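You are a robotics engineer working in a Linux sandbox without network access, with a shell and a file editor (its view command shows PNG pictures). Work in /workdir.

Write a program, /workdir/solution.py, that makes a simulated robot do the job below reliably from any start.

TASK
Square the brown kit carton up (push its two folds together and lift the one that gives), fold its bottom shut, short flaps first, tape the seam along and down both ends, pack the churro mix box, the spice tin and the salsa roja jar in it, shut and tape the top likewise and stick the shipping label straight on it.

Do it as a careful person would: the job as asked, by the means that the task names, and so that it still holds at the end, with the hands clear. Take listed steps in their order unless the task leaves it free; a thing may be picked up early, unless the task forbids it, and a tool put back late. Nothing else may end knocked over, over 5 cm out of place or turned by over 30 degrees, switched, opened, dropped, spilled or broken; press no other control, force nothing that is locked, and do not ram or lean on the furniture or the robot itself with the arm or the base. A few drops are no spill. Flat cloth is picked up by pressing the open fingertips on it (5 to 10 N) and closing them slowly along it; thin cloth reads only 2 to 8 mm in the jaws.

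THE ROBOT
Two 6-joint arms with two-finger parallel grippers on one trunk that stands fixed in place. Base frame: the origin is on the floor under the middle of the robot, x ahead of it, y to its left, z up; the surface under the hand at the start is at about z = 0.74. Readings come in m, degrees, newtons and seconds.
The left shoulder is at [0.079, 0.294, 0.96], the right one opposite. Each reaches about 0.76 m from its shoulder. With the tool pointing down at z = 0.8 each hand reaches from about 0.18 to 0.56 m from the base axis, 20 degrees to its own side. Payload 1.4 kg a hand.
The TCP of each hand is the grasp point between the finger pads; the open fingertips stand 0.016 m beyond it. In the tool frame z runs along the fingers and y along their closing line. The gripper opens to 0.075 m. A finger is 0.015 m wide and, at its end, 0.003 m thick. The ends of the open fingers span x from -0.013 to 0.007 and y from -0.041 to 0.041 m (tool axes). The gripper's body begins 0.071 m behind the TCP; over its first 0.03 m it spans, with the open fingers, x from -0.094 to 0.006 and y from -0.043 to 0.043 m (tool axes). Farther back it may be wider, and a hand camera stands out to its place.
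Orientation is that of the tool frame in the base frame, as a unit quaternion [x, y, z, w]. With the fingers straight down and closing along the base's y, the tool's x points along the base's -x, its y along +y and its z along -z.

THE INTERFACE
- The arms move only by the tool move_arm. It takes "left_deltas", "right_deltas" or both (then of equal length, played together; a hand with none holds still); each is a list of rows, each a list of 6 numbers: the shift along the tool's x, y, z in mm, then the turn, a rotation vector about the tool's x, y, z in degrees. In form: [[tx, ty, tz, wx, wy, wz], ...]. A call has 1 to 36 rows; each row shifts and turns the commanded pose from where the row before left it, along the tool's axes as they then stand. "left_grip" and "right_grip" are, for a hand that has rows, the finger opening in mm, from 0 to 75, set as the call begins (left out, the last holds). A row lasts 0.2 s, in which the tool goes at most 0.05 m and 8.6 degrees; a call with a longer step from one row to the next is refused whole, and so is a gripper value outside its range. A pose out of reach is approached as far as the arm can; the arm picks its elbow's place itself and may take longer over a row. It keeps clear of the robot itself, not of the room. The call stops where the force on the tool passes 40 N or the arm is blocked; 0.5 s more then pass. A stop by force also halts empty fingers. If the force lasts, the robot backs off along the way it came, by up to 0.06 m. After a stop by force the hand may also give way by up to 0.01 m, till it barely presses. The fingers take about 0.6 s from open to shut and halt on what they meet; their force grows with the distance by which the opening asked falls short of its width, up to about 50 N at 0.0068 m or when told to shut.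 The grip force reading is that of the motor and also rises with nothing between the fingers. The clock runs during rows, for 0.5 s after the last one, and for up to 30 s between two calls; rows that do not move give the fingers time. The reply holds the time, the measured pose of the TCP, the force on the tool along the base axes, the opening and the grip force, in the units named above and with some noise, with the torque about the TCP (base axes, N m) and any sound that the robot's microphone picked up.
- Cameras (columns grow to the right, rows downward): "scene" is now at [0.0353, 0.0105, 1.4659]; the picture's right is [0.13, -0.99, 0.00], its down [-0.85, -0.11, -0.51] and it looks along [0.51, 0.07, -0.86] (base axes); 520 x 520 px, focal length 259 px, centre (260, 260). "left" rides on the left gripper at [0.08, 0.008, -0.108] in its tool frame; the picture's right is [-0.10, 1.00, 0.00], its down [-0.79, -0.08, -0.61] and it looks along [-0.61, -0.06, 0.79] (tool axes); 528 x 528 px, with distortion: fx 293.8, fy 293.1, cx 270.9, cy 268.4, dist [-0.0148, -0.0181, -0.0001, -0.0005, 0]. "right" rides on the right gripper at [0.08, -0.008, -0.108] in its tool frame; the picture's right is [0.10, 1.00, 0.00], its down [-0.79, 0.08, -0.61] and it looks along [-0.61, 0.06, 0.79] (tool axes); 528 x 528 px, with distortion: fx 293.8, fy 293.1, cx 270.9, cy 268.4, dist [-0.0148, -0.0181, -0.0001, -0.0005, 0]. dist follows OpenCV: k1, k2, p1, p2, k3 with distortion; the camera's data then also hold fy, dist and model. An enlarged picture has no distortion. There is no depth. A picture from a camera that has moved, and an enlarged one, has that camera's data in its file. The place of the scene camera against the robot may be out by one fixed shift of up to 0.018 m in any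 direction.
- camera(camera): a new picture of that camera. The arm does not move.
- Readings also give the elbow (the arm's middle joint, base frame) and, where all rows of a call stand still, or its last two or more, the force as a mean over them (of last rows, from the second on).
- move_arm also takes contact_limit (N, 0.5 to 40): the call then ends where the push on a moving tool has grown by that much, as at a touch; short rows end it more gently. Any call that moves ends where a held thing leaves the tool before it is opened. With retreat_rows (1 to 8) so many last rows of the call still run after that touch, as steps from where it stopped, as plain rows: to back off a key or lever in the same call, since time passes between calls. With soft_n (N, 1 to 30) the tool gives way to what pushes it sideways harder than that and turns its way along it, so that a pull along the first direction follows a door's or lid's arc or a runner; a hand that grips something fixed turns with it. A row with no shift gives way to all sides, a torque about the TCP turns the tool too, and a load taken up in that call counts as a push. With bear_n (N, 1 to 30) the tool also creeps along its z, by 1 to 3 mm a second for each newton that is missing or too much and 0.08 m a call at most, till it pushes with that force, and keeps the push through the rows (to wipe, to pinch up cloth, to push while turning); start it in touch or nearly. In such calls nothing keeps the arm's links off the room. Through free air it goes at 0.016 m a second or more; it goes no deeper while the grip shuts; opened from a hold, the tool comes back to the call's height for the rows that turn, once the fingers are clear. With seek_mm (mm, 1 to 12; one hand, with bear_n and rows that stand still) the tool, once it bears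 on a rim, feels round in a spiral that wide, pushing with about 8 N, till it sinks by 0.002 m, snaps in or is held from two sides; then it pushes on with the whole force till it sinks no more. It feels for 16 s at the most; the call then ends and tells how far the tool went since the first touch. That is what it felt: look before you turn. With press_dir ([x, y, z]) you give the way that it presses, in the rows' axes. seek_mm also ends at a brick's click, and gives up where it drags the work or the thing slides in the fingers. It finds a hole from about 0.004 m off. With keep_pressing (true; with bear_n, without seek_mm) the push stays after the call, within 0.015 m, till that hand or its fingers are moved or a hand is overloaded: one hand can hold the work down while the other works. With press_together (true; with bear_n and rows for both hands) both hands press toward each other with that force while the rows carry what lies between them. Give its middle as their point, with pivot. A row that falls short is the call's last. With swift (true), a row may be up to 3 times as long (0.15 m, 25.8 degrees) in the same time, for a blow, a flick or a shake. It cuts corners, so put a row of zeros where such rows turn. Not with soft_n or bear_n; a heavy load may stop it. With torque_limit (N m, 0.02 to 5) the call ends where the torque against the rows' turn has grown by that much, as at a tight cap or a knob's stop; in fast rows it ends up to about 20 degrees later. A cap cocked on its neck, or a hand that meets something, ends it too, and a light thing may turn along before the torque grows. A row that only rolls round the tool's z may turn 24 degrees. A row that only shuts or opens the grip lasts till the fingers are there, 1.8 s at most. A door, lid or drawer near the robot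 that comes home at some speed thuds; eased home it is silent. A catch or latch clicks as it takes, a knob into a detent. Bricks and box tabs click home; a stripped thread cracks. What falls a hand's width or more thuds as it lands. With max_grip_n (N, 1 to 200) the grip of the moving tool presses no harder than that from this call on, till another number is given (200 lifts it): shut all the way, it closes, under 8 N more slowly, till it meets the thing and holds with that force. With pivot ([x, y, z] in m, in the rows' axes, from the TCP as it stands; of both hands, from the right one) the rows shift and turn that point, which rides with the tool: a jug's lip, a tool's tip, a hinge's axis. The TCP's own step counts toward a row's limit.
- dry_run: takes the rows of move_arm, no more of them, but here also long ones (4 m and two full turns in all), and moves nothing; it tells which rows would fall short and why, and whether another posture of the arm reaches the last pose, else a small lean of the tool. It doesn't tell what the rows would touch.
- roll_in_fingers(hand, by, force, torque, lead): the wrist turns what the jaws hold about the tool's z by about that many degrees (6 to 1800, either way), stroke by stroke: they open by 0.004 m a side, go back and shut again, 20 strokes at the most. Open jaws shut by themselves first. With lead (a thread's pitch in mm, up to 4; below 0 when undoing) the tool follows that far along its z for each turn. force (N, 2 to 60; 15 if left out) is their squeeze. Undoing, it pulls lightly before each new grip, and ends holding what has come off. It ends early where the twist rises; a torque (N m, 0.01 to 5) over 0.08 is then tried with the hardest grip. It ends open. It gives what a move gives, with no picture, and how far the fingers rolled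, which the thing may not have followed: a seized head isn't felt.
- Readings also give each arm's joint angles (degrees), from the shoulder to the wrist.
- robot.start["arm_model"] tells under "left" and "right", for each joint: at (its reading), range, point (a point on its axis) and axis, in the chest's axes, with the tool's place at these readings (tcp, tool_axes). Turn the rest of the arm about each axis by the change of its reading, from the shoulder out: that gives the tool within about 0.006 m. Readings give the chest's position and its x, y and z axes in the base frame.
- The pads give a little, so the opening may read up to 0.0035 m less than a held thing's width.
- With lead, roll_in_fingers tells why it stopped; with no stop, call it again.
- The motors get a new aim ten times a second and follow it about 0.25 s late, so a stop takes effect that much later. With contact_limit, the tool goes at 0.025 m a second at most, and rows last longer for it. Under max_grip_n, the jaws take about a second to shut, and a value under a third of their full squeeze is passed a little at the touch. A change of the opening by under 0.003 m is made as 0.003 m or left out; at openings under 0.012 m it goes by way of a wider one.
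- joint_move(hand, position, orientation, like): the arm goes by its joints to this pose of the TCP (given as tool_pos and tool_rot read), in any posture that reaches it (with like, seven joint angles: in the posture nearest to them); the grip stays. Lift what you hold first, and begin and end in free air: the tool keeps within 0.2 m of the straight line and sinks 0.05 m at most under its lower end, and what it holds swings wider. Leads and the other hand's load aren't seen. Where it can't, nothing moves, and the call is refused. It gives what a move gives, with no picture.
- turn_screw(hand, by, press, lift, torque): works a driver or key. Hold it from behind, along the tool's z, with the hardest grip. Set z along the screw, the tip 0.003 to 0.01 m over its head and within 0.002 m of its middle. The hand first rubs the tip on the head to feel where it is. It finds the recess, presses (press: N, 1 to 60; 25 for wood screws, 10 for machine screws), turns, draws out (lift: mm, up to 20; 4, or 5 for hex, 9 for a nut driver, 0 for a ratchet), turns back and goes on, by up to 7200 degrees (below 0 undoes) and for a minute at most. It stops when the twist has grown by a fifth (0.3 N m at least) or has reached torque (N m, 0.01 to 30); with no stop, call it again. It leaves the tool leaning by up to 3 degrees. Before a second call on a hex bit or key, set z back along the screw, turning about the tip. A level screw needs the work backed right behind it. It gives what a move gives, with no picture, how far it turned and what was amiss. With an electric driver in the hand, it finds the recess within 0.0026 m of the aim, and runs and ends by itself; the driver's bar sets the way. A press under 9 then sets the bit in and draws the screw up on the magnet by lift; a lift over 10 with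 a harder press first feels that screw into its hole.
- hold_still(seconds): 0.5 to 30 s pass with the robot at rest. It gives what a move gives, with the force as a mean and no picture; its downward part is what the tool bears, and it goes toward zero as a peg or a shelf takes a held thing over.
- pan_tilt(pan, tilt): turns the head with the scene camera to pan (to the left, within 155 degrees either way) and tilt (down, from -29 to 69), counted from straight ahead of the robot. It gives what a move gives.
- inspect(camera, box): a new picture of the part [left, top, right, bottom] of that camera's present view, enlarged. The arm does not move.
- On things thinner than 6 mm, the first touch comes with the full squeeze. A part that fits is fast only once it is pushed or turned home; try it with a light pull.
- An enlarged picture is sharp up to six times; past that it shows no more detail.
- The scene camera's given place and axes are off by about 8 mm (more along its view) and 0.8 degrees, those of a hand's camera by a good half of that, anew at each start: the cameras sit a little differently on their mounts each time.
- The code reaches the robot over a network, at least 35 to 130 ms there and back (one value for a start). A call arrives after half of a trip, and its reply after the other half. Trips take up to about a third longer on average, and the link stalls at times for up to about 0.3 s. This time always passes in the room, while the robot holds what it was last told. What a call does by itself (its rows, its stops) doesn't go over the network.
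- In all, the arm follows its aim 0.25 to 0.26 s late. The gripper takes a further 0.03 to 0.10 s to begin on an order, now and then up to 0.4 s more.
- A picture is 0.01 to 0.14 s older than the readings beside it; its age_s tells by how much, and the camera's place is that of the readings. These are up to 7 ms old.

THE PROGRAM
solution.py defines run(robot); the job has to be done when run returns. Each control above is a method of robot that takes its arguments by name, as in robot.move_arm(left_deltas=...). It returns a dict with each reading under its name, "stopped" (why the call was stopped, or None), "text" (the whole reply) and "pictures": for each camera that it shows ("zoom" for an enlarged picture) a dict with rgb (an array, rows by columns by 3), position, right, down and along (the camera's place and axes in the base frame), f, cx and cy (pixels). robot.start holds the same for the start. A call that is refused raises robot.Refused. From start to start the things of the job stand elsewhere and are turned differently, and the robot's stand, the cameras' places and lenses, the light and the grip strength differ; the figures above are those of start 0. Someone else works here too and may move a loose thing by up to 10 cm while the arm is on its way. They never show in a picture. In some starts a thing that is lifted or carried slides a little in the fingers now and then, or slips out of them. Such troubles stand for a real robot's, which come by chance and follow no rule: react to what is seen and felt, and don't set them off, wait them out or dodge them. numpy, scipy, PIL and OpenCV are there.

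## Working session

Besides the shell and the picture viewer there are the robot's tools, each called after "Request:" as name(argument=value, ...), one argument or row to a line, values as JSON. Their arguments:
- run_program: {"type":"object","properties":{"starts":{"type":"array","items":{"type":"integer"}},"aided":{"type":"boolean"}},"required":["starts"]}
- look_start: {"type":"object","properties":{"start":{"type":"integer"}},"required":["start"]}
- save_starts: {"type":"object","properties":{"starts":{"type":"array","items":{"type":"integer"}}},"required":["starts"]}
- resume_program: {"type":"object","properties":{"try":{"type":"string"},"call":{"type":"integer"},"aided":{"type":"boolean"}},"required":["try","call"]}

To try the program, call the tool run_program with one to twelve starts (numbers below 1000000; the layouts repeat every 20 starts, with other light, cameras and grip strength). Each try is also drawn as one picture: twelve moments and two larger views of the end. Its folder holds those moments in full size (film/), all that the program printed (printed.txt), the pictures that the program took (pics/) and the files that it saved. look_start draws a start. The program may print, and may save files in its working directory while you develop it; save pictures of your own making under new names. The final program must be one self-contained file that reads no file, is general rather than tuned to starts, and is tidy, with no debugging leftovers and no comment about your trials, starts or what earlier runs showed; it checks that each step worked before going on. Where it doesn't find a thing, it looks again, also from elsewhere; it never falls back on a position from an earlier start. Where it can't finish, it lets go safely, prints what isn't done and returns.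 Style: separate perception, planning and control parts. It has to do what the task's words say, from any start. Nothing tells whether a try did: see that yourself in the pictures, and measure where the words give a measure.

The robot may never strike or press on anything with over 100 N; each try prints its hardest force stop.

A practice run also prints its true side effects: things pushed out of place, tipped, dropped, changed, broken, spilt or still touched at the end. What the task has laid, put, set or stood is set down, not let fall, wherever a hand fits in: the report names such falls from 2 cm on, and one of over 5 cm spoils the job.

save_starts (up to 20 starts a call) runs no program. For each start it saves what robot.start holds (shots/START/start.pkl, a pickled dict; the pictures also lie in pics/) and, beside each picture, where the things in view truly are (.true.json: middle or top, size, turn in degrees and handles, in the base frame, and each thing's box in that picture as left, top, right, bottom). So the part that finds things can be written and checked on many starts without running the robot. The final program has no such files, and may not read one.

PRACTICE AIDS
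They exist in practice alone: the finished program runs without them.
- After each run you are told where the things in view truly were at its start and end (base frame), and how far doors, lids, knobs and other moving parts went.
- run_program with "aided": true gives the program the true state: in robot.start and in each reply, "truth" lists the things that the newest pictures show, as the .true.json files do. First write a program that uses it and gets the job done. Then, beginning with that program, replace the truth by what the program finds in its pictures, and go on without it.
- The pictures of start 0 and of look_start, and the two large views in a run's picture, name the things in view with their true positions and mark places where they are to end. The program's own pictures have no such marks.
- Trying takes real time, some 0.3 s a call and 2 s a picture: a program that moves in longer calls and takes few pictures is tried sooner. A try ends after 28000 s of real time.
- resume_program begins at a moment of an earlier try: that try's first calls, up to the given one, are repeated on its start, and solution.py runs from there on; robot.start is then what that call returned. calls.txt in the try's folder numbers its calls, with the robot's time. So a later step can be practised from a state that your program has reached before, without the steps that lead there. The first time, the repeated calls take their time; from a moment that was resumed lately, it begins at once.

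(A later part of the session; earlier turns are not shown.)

```bash
cd /workdir && cat src/80_job.py
```

```text
# ======================================================================================
# Control: the steps of the job
# ======================================================================================

PINNING = 19.  # the force that holds flaps down and the carton in its place


def in_step(steps):
    """From a list of aims for both hands to a list for each hand."""
    return {hand: [step[hand] for step in steps] for hand in HANDS}


def outer_tip(T, push, width):
    """The fingertip that trails when the hand at this pose pushes that way."""
    return fingertip(width, -np.sign(T[:3, 1] @ push) * (width > 0))


def effort(goals, start, turning=1 / 300):
    """A cost for carrying a thing from its start to each goal."""
    turns = wrap(np.degrees(np.arctan2(goals[:, 1, 0], goals[:, 0, 0])) - azimuth(start[:3, 0]))
    return 2 * np.linalg.norm(goals[:, :3, 3] - start[:3, 3], axis=1) + turning * np.abs(turns)


class Job(Bench):
    def __init__(self, robot):
        super().__init__(robot)
        self.places = None
        self.creased = False  # whether the upper short flaps stay level

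    def fixtures(self):
        return self.room.without("carton", GUN, *GOODS)

    def weight(self):
        return CARTON_WEIGHT + sum(WEIGHTS[name] for name in self.packed)

    # ---- making room ----

    def parking(self, name, swept):
        """Places for one of the goods outside the swept part; best are those that will do until it is packed."""
        start, packing = self.poses[name], Carton(self.places.packing, ON_BOTTOM)
        goals = free_places(name, start[:2, 3], self.table, self.room.without(name, "table"), swept)
        costs = effort(goals, start) - 4 * goals[:, 1, 3] + 2 * (self.places.late.room(name, goals) < .012)
        best = np.argsort(costs)[:400]
        goals, costs = goals[best], costs[best]
        if len(goals):
            solids = self.room.without(name, "carton") + sheets(packing.faces())
            picks = packing_picks(name, goals, *plan_packing_grasps(packing, name, []), solids).max((1, 2))
            costs = costs - np.clip(picks, -.5, 1.2)
        return goals, costs

    def clear(self, swept):
        """Moves the goods out of the swept part of the table, in whichever order works, and the gun if need be."""
        failure = None
        for name in 2 * sorted(set(GOODS) - set(self.packed), key=lambda name: -self.poses[name][1, 3]):
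            if swept.room(name, self.poses[name]) < .004:
                try:
                    plan_transfer(name, self.poses[name], *self.parking(name, swept), self.room.without(name))
                except Failure as error:
                    failure = error
                    continue
                self.carry(name, lambda: self.parking(name, swept))
        if any(swept.room(name, self.poses[name]) < -.012 for name in set(GOODS) - set(self.packed)):
            raise failure or Failure("the goods are in the way")
        if swept.hits(GUN, self.poses[GUN]):
            self.move_gun(swept)

    def handiness(self, poses):
        """The merit of taking the gun with the grasp for taping, at each of these poses."""
        solids = self.room.without(GUN, "carton") + sheets(Carton(self.places.taping, ON_FLAPS).faces())
        return handling(RIGHT, poses, TAPING_GRASP[None], solids)[:, 0]

    def move_gun(self, swept):
        """Lays the gun clear of the swept part, and handy for taping if it can."""
        def choose():
            goals = free_places(GUN, self.poses[GUN][:2, 3], self.table, self.room.without(GUN, "table"), swept, .35)
            handy, room = self.handiness(goals), self.places.late.room(GUN, goals)
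            return goals, effort(goals, self.poses[GUN]) + 1.5 * (handy < .4) - np.clip(handy, -2, .8) / 2 - 15 * np.minimum(room, .02)

        self.carry(GUN, choose, [RIGHT])

    def stage_gun(self):
        for _ in range(2):
            if self.handiness(self.poses[GUN][None])[0] < .15:
                self.move_gun(Swept(cartons=[self.carton, Carton(self.places.taping, ON_FLAPS)]))

    def return_gun(self):
        """Lays the gun where it was taken from, by way of another place if no one grasp suits both."""
        def choose():
            shifts = np.array(list(itertools.product((-.012, 0, .012), (-.012, 0, .012), (-6, 0, 6))))
            goals = [resting(GUN, *(place_of(home) + shift)) for shift in shifts]
            stops = free_places(GUN, home[:2, 3], self.table, self.room.without(GUN, "table"), Swept(), .15)
            return np.array([*goals, *stops]), np.r_[np.abs(shifts) @ [15, 15, .03], 4 + 5 * effort(stops, home)]

        home = self.homes.get(GUN)
        for _ in range(4):
            if home is None or all(gap(self.poses[GUN] @ pose(point), home @ pose(point))[0] < .03 for point in (0 * X, ROLL)):
                return
            self.carry(GUN, choose, [RIGHT])
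        raise Failure("the tape gun is not back in its place")

    # ---- squaring ----

    def slide_flat(self, goal):
        """Draws the flat carton to the goal under the fingertips."""
        rig = self.rig
        strokes, width = planned(*plan_sliding(self.carton, goal, self.table, self.room.without("carton")), "reach the flat carton")
        self.rest(*set(HANDS) - set(strokes))
        rig.travel({hand: shifted(poses[0], .03 * Z) for hand, poses in strokes.items()}, dict.fromkeys(strokes, width))
        self.expect_carton()
        for hand, poses in strokes.items():
            force = 5 * (.4 * unit(poses[-1][:3, 3] - poses[0][:3, 3]) - Z)
            strokes[hand] = [poses[0], Aim(poses[0], -5 * Z), *(Aim(T, force) for T in poses[1:]), poses[-1], shifted(poses[-1], .03 * Z)]
        rig.stroke(strokes, speed=.08)
        self.note_carton(goal)
        self.rest(*strokes)
        self.see_carton()

    def square_up(self):
        """Makes room, brings the flat carton within reach of both hands and squares it."""
        if self.carton.corner > 76:
            return
        if self.places is None or self.carton.corner < 12 and self.carton.off(self.places.flat) > .03 < self.carton.off(self.places.squaring):
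            self.places = Places(self.carton.but(corner=FLAT), self.table, self.fixtures(), self.room.solids[GUN])
        places = self.places
        self.clear(places.early)
        for slides in range(4):
            (styles, score), = plan_squaring([self.carton.place], self.table, self.room.without("carton"))
            near = self.carton.off(places.squaring) < .025 + .01 * slides and abs(self.carton.place[2] - places.squaring[2]) < 4 + 2 * slides
            if score > places.squaring_score - .4 * (1 + slides) and near or self.carton.corner > 12 and score > 0:
                return self.square(styles)
            self.slide_flat(Carton(places.squaring, corner=FLAT))
        raise Failure("the flat carton does not come to its place")

    def break_open(self, styles):
        """Feels for the table beside both folds, pushes the carton against the left fingertip and lifts the right fold."""
        rig, carton = self.rig, self.carton
        floors = dict.fromkeys(HANDS, 0.)

        def on_floor(*steps):
            return in_step([{hand: Aim(shifted(aim.T, floors[hand] * Z), aim.force, aim.at) for hand, aim in step.items()} for step in steps])

        rig.travel({hand: aim.T for hand, aim in skidding(carton, styles, .014, .04).items()}, {LEFT: 0, RIGHT: SKID})
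        self.expect_carton()
        for _ in range(2):
            rig.stroke(on_floor(skidding(carton, styles, .014, 0, 0, 2.5)), speed=.08)
            floors = {hand: np.clip(floors[hand] - rig.lag(hand)[2], -.012, .012) for hand in HANDS}
        along = carton.ground[:3, 0]
        carton = carton.but(place=carton.place - (.014 + rig.lag(LEFT) @ along) * along)
        self.note_carton(carton)
        steps = [skidding(carton, styles, 0, 0, push, 2.5) for push in (0, 5, 8, 13)]
        for step, up, push in zip(steps[2:], (.04, .05), (8, 13)):
            step[RIGHT] = fold_aim(carton, RIGHT, styles[RIGHT], .257, up, (-push, 0))
        rig.stroke(on_floor(*steps), speed=.04)

    def square(self, styles):
        """Raises the right fold and bends the corners past square until they stay so."""
        rig = self.rig
        if self.carton.corner < 12:
            self.break_open(styles)
            carton = self.carton
        else:
            carton = self.carton
            rig.travel({hand: aim.T for hand, aim in raising(carton, styles, carton.corner, 0, .02).items()}, {LEFT: 0, RIGHT: SKID})
            rig.stroke(in_step([raising(carton, styles, carton.corner, 0)]), speed=.06)
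        rig.stroke(in_step([raising(carton, styles, max(corner, carton.corner), push) for corner, push in ((35, 13), (50, 9))]), speed=.06)
        if np.linalg.norm(np.subtract(*(apply(rig.tool(hand), FOLD_TIPS[hand]) for hand in HANDS))) > .35:
            raise Failure("the carton did not open")
        rig.stroke(in_step([raising(carton, styles, *step) for step in ((70, 5), (90, 3), (112, 3), (133, 3.5))]), speed=.08)
        rig.pause(5)
        steps = [raising(carton, styles, corner, 0, .018) for corner in (115, 95, 70)]
        self.note_carton(Carton(carton.place))
        rig.stroke(in_step(steps + [{hand: backed(aim.T, .04) for hand, aim in steps[-1].items()}]), speed=.15)
        self.see_carton(*self.other_states())
        if self.carton.corner <= 76:
            raise Failure("the carton does not stay square")

    # ---- turning ----

    def turn(self, goal, angle):
        """Takes the carton by its ends, rolls it about its length and sets it down at the goal."""
        rig, start = self.rig, self.carton
        poses, lengthwise, width = planned(*plan_turning(start, goal, angle, self.room.without("carton")), "turn the carton")
        squeeze = SQUEEZE + len(self.packed)

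        def aims(k, off=0., push=0., lift=0.):
            return {hand: Aim(shifted(poses[hand][k], -SIDE[hand] * off * lengthwise[k]), SIDE[hand] * push * lengthwise[k] + lift * Z)
                    for hand in HANDS}

        rig.travel({hand: aim.T for hand, aim in aims(0, .025).items()}, {LEFT: width, RIGHT: 0})
        self.expect_carton()
        rig.stroke(in_step([aims(0), aims(0, 0, squeeze)]), speed=.06)
        if abs((rig.lag(LEFT) - rig.lag(RIGHT)) @ lengthwise[0]) > .022:
            raise Failure("the hands did not meet the carton's ends")
        rig.stroke(in_step([aims(k, 0, squeeze, self.weight() / 2) for k in range(1, len(lengthwise) - 1)] + [aims(-1, 0, squeeze)]), speed=.1)
        self.note_carton(goal)
        rig.stroke(in_step([aims(-1), aims(-1, .03)]), speed=.08)
        if not self.see_carton(*[start.but(place=goal.place)] * bool(angle)) or self.carton.stance != goal.stance:
            raise Failure("the carton did not turn")

    def grip_flap(self, hand, T):
        self.rig.stroke({hand: [T]})
        self.rig.grip({hand: 0}, max_grip_n=200)
        if not .0012 < self.rig.widths[hand] < .008:
            raise Failure("the jaws missed a flap")

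    def lead(self, goal, plan, force):
        """Takes the carton by a flap and leads it to the goal, with a force for its weight or friction."""
        rig, start = self.rig, self.carton
        hand, (*poses, entry, exit) = planned(*plan, "take the carton by a flap")
        self.rest(OTHER[hand])
        rig.travel({hand: entry}, {hand: LEADING_GAP})
        self.expect_carton()
        self.grip_flap(hand, poses[0])
        rig.stroke({hand: [*(Aim(T, force) for T in poses[1:-1]), poses[-1]]}, speed=.1)
        self.note_carton(goal)
        rig.grip({hand: LEADING_GAP})
        rig.stroke({hand: [exit]}, speed=.2)
        if not self.see_carton(*[start.but(place=goal.place)] * (start.stance != goal.stance)) or self.carton.stance != goal.stance:
            raise Failure("the carton did not follow the hand")

    def shift(self, place, within=.02):
        """Slides the carton to a place, by a flap or else between both hands."""
        for tries in range(3):
            if self.carton.off(place) > within + .008 * tries:
                goal = self.carton.but(place=place)
                plan = plan_leading(self.carton, goal, self.room.without("carton"))
                if plan[1] > -9 or self.carton.loose:
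                    self.lead(goal, plan, self.weight() / 2 * unit(goal.T[:3, 3] - self.carton.T[:3, 3]))
                else:
                    self.turn(goal, 0)

    def roll_up(self, handy):
        """Stands the lying carton on its far end, after sliding it to the handy place or near it if need be."""
        solids = self.room.without("carton")

        def score(place):
            goal = self.carton.but(place=place)
            leading = plan_leading(self.carton, goal, solids)[1] + .5 if goal.loose else 1
            return min(self.places.upright(goal, solids)[1], leading, 100 * clearance(surface_points(goal.faces()), .005, solids[1:]))

        if self.places.upright(self.carton, solids)[1] < -.3:
            self.shift(max(handy + np.array([(0, 0, 0), (.02, -.04, -5), (.04, -.08, -5), (.04, 0, 0)]), key=score), .012)
        goal = self.places.upright(self.carton, solids)[0]
        self.lead(goal, plan_standing(self.carton, goal, solids), self.weight() * Z)

    def stand_up(self):
        """Stands the squared carton bottom up."""
        if self.carton.stance == LYING:
            self.square_up()
            self.roll_up(self.places.squaring + DRIFT)

    def turn_over(self):
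        """Stands the carton on its taped bottom, in two quarter turns."""
        lying = Carton(self.places.turning, short=90, long=90)
        if self.carton.stance == ON_FLAPS:
            self.clear(self.places.turning_over_sweep(self.fixtures(), self.room.solids[GUN]))
            if plan_turning(self.carton, lying, -90, self.room.without("carton"))[1] < .1:
                self.shift(lying.place, .012)
            self.turn(lying, -90)
        if self.carton.stance == LYING:
            self.roll_up(lying.place)

    # ---- folding and taping ----

    def fold(self, hand, poses, pushes, force, backing=None):
        """Folds a flap step by step as it gives, and returns the force that this took; `backing` aims the other hand against that."""
        rig, k, steps = self.rig, 1, [(0, 0.)]
        tip = outer_tip(poses[0], pushes[0], rig.openings[hand])
        for _ in range(len(poses) + 5):
            steps = steps + [(k, force)]
            paths = {hand: [Aim(poses[n], f * (pushes[n] - .15 * Z), tip) for n, f in steps]}
            if backing:
                paths[OTHER[hand]] = [backing(-f * pushes[n] * [1, 1, 0]) for n, f in steps]
            rig.stroke(paths, speed=.1)
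            lacking = rig.lacking(hand, pushes[k])
            force = np.clip(force + max(.8 * lacking, .4 * lacking), 3, 14)
            k, steps = k + int(rig.lag(hand) @ pushes[k] < .009 or k == len(poses) - 1), []
            if k == len(poses):
                return force
        raise Failure("a flap does not give")

    def crease(self, wall):
        """Bends a short flap in between the jaws; the hand bears down through the carton's middle."""
        rig, carton = self.rig, self.carton
        hand, (*poses, entry, exit) = planned(*plan_creasing(carton, wall, self.room.without("carton")), "crease a short flap")
        self.rest(OTHER[hand])
        rig.travel({hand: entry}, {hand: LEADING_GAP})
        self.expect_carton()
        self.grip_flap(hand, poses[0])
        rig.stroke({hand: [Aim(T, -3.5 * Z, apply(inv(T), carton.lid[:3, 3])) for T in poses[1:-1]]}, speed=.1, wait=1.5)
        self.note_carton(carton.but(short=np.where(np.equal(SHORT, wall), CREASED, carton.short)))
        rig.stroke({hand: poses[-1:]})
        rig.grip({hand: LEADING_GAP})
        rig.stroke({hand: [exit]}, speed=.2)
        if not self.see_carton() or abs(self.carton.corner - 90) > 14:
            raise Failure("the carton went askew under a short flap")

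    def overbend_short_flaps(self, deepest):
        """Bends both short flaps far past level, since they spring back by two fifths."""
        rig = self.rig
        poses, pushes = planned(*plan_overbending(self.carton, deepest, self.room.without("carton")), "fold the short flaps")
        rig.travel({hand: poses[hand][0] for hand in HANDS}, dict.fromkeys(HANDS, 0))
        self.expect_carton()
        rig.stroke({hand: [poses[hand][1], Aim(poses[hand][2], 1.5 * pushes[hand][2])] for hand in HANDS}, speed=.1)
        self.note_carton(self.carton.but(short=60))
        forces = np.full(2, 4.5)
        for k in (3, 4, 5, 6, 6):
            rig.stroke({hand: [Aim(poses[hand][k], force * pushes[hand][k])] for hand, force in zip(HANDS, forces)}, speed=.1)
            forces = np.clip(forces + [.8 * rig.lacking(hand, pushes[hand][k]) for hand in HANDS], 2, 9)
            forces = np.clip(forces, forces.mean() - .6, forces.mean() + .6)
        bent = all(rig.lag(hand) @ pushes[hand][6] < .014 for hand in HANDS)
        rig.pause(8)
        rig.stroke({hand: [*poses[hand][[5, 4, 3, 2, 1]], shifted(poses[hand][1], .04 * Z)] for hand in HANDS}, speed=.15)
        if not bent:
            raise Failure("the short flaps do not give")
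        self.note_carton(self.carton.but(short=90))
        self.see_carton()

    def fold_short_flaps(self):
        def score(place):
            carton, solids = self.carton.but(place=place), self.room.without("carton")
            return min([plan_overbending(carton, deepest, solids)[1]] + [plan_creasing(carton, wall, solids)[1] for wall in uncreased])

        deepest = 148 if self.packed else 152
        uncreased = [wall for wall, angle in zip(SHORT, self.carton.short) if angle < 15]
        if score(self.carton.place) < -.3:
            self.shift(max(self.places.folding, key=score))
        for wall in uncreased:
            self.crease(wall)
        self.overbend_short_flaps(deepest)
        self.creased = True

    def shut_long_flaps(self):
        """Folds the far long flap and pins it, then folds the near one; the left hand stays on both."""
        rig, across = self.rig, self.carton.lid[:3, 1]
        grip, poses, pushes, spreading = planned(*plan_long_flaps(self.carton, self.room.without("carton")), "shut the long flaps")
        *far, above = poses[RIGHT]
        rig.travel({LEFT: shifted(grip, .055 * Z), RIGHT: above}, {LEFT: GRIPPING_GAP, RIGHT: 0})
        self.expect_carton()
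        rig.stroke({LEFT: [grip]})
        origin = rig.lag(LEFT)
        rig.grip({LEFT: .001}, max_grip_n=200)
        gripped, self.creased = rig.widths[LEFT] > .0015, False
        self.fold(RIGHT, far, pushes[RIGHT], 6.5, (lambda level: Aim(grip, level - 4 * Z)) if gripped else None)
        self.creased = True
        rig.stroke({LEFT: [grip], RIGHT: [Aim(far[-1], -PINNING * Z)]})
        drift = gripped * (origin - rig.lag(LEFT)) @ across * across
        self.note_carton(self.carton.but(place=self.carton.place + drift, long=(50, self.carton.long[1])))
        *near, above = [shifted(T, drift) for T in poses[LEFT]]
        rig.grip({LEFT: .03})
        rig.stroke({LEFT: [shifted(grip, .055 * Z + drift)]}, speed=.15)
        rig.stroke({LEFT: [shifted(above, .03 * Z), above]}, speed=.2, turning=40, openings={LEFT: 0})
        self.fold(LEFT, near, pushes[LEFT], 6.5)
        self.note_carton(self.carton.but(long=50))
        spreading = [Aim(shifted(T, drift), -force * Z) for T, force in zip(spreading, (10, 11, 13, PINNING))]
        rig.stroke({LEFT: spreading[:2]})
        rig.stroke({LEFT: spreading[2:]}, openings={LEFT: HOLDING_GAP})
        rig.stroke({RIGHT: [far[-1], shifted(far[-1], .04 * Z)]}, speed=.15)
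        if abs(rig.lag(LEFT)[2]) > .012 or abs(rig.lag(LEFT) @ across) > .022:
            raise Failure("the long flaps do not lie flat")
        self.note_carton(self.carton.but(short=90, long=90))

    def take_gun(self):
        for _ in range(3):
            self.stage_gun()
            try:
                if self.take(RIGHT, GUN, TAPING_GRASP):
                    return
            except Stopped:
                self.rig.loads[RIGHT] = None
            self.find(GUN)
        raise Failure("the tape gun could not be picked up")

    def tape(self):
        """Runs one strip up the right wall, along the seam and down the left wall, and cuts it; true if it took."""
        rig = self.rig
        self.see_carton(self.carton.but(long=(50, 0)), self.carton.but(long=(90, 0)))
        if self.carton.long.min() < 75:
            raise Failure("the long flaps are not shut")
        roller, brink = Roller(rig, self.carton), END + BEND + .012
        rig.travel({RIGHT: roller.aim(-TAIL, FIRST_WALL, .035).T})
        for _ in range(3):
            roller.sight()
            roller.glide((-TAIL, FIRST_WALL, .012))
            if roller.stick(-TAIL, -brink, FIRST_WALL):
                break
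            roller.glide((-brink, FIRST_WALL, .02), (-TAIL, FIRST_WALL, .035))
        else:
            raise Failure("the tape did not take on the right wall")
        roller.glide((-brink, FIRST_WALL), (-END - BEND, 110, .008), (-END - BEND / 2, 106, .012), (-END + .016, 100, .012))
        roller.bear(-END + .016, 100, rolling=False)
        roller.bear(-.065, 95)
        roller.bear(-.02, 92)
        self.lift_left()
        ran = [roller.bear(along, elevation) for along, elevation in ((.02, 68), (.06, 40), (END - .014, LAST_WALL))]
        roller.glide((END - .014, LAST_WALL), (END + BEND / 2, LAST_WALL, .012), (brink, LAST_WALL, .012))
        hold = planned(*plan_taping(self.carton, self.room.without("carton")), "hold the carton against the roller")
        rig.travel({LEFT: shifted(hold, .03 * Z)}, {LEFT: 0})
        rig.stroke({LEFT: [hold, Aim(hold, -16 * Z)]})
        stuck = roller.stick(brink, TAIL, LAST_WALL)
        roller.glide((TAIL, LAST_WALL), (TAIL + .01, LAST_WALL, .008))
        self.lift_left()
        roller.glide((TAIL + .015, 40, .008), (TAIL + .015, 65, .02), (TAIL + .015, 65, .05))
        return any(ran) and stuck

    def lift_left(self):
        hold = self.rig.aims[LEFT].T
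        self.rig.stroke({LEFT: [hold, shifted(hold, .04 * Z)]}, speed=.15)
        self.rest(LEFT)

    def seal(self):
        """Folds the upper end shut, short flaps first, and tapes it."""
        self.stage_gun()
        if not self.creased:
            self.fold_short_flaps()
        self.shift(self.places.taping, .025)
        self.shut_long_flaps()
        self.take_gun()
        taped = self.tape()
        self.put(RIGHT, self.poses[GUN])
        self.see_carton(self.carton.but(long=50))
        if not taped or self.carton.long.min() < 80:
            raise Failure("the tape does not hold the flaps")
        self.creased = False

    # ---- packing and labelling ----

    def pick_for_packing(self, name, beside):
        """Picks one of the goods up with a grasp that leaves room in the carton, after laying it handier if need be."""
        grips, rooms = plan_packing_grasps(self.carton, name, beside)

        def handier():
            goals = free_places(name, self.poses[name][:2, 3], self.table, self.room.without(name, "table"), Swept(cartons=[self.carton]))
            goals = goals[np.argsort(effort(goals, self.poses[name]) - 4 * goals[:, 1, 3])[:600]]
            picks = packing_picks(name, goals, grips, rooms, self.room.without(name)).max((1, 2))
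            return goals[picks > -9], effort(goals[picks > -9], self.poses[name]) - picks[picks > -9]

        for _ in range(4):
            scores = packing_picks(name, self.poses[name][None], grips, rooms, self.room.without(name))[0]
            side, k = np.unravel_index(scores.argmax(), scores.shape)
            if scores.max() <= -9:
                self.carry(name, handier)
            elif self.take(LEFT, name, symmetries(name)[side] @ grips[k]):
                self.rig.loads[LEFT].T = self.rig.loads[LEFT].T @ symmetries(name)[side]
                return grips[k]
            else:
                self.find(name)
        raise Failure(f"the {name} could not be picked up")

    def pack(self, name):
        """Sets one of the goods down on the carton's floor."""
        rig = self.rig
        if name in self.packed:
            return
        if self.carton.off(self.places.packing) > .05 or roominess(self.carton) < roominess(self.carton.but(place=self.places.packing)) - .002:
            self.shift(self.places.packing, .012)
        self.rest(RIGHT)
        beside = [s for other, T in self.packed.items() for s in thing_solids(other, self.carton.ground @ T)]
        grip = self.pick_for_packing(name, beside)
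        self.see_carton()
        way = plan_packing_way(self.carton, name, grip, beside)
        rig.travel({LEFT: way[-1]})
        self.expect_carton()
        for level, legs in ((5, way[5:4:-1]), (2, way[4:1:-1]), (0, way[1::-1])):
            rig.stroke({LEFT: legs}, speed=.09)
            if level == 2:
                rig.settle(LEFT)
            if rig.lag(LEFT)[2] < -.018:
                rig.stroke({LEFT: way[level + 1:]})
                raise Failure(f"the {name} does not go down into the carton")
        if not rig.holds(LEFT):
            raise Failure(f"the {name} has slipped out of the fingers")
        self.packed[name] = resting_in(name, inv(self.carton.ground) @ rig.tool(LEFT) @ rig.loads[LEFT].T)
        rig.loads[LEFT] = None
        rig.grip({LEFT: gripped_width(name) + .012}, max_grip_n=200)
        rig.stroke({LEFT: way[1:]}, speed=.15)

    def stick_label(self):
        """Takes the label by its overhang, lays it along the seam and presses it on."""
        rig = self.rig

        def plan(carton):
            return plan_label(self.poses[LABEL], carton, self.room.without(LABEL, "carton"))

        if plan(self.carton)[1] < .35:
            self.shift(max(self.places.labelling, key=lambda place: plan(self.carton.but(place=place))[1]))
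        self.rest(RIGHT)
        if not self.confirm(LABEL, [rig.view("scene", apply(self.poses[LABEL], CORNERS * .11))], self.poses[LABEL]):
            self.find(LABEL)
        pinch, held, spot, laying, taps = planned(*plan(self.carton), "stick the label on")
        rig.travel({LEFT: backed(self.poses[LABEL] @ pinch, .045)}, {LEFT: PINCH_GAP})
        pinch = self.poses[LABEL] @ pinch
        rig.settle(LEFT)
        rig.stroke({LEFT: [pinch]}, speed=.08)
        rig.grip({LEFT: 0}, wait=.6)
        del self.room.solids[LABEL]
        rig.stroke({LEFT: [shifted(pinch, .015 * Z), shifted(pinch, .07 * Z)]}, speed=.06)
        rig.loads[LEFT] = Load(LABEL, held)
        rig.travel({LEFT: laying[0]})
        rig.stroke({LEFT: laying[1:]}, speed=.05)
        rig.loads[LEFT] = None
        rig.travel({RIGHT: shifted(taps[0], .03 * Z)}, {RIGHT: .04})
        rig.stroke({RIGHT: [taps[0], Aim(taps[0], -TAPPING * Z)]}, speed=.08)
        rig.grip({LEFT: .008})
        away = shifted(laying[-1], -.03 * spot[:3, 1])
        rig.stroke({LEFT: [away, shifted(away, .04 * Z)]}, speed=.05)
        self.rest(LEFT)
        for width in (.056, .016):
            rig.stroke({RIGHT: [shifted(rig.aims[RIGHT].T, .012 * Z)]}, openings={RIGHT: width})
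            rig.stroke({RIGHT: [aim for T in taps for aim in (shifted(T, .01 * Z), T, Aim(T, -TAPPING * Z), Aim(T, -TAPPING * Z), shifted(T, .01 * Z))]})
            taps = taps[::-1]
        rig.stroke({RIGHT: [shifted(taps[0], .05 * Z)]})

    # ---- the whole job ----

    def other_states(self):
        """What else the carton may look like after a step that went amiss."""
        carton = self.carton
        if carton.stance == LYING and carton.loose:
            return [carton.but(corner=corner) for corner in (FLAT, 25, 45, 65, 90)] + [Carton(carton.place, ON_FLAPS)]
        if carton.stance == LYING:
            return [Carton(carton.place, ON_BOTTOM), Carton(carton.place, ON_FLAPS, short=90, long=90)]
        states = [carton.but(short=short, long=long) for short, long in ((0, 0), (CREASED, 0), (60, 0), (90, 0), (90, (50, 0)), (90, 50), (90, 90))]
        if carton.loose:
            return states + [Carton(carton.place, corner=corner) for corner in (60, 90) if carton.short.max() < 20]
        return states + [Carton(carton.place, short=90, long=90)] * (not self.packed)

    def recover(self):
        self.let_go()
        if self.places:
            self.see_carton(*self.other_states())
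        for name in sorted(self.lost):
            self.find(name)

    def attempt(self, step, *arguments):
        """Does a step, with a fresh look and a new beginning where it fails."""
        for left in (3, 2, 1, 0):
            try:
                if left < 3:
                    self.recover()
                return step(*arguments)
            except Failure:
                if not left:
                    raise

    def steps(self):
        return [("finding the things", self.survey), ("squaring the carton", self.square_up),
                ("standing it bottom up", self.stand_up), ("shutting and taping its bottom", self.seal),
                ("turning it over", self.turn_over), *((f"packing the {name}", self.pack, name) for name in GOODS),
                ("shutting and taping its top", self.seal), ("sticking the label on", self.stick_label),
                ("putting the tape gun back", self.return_gun)]
```

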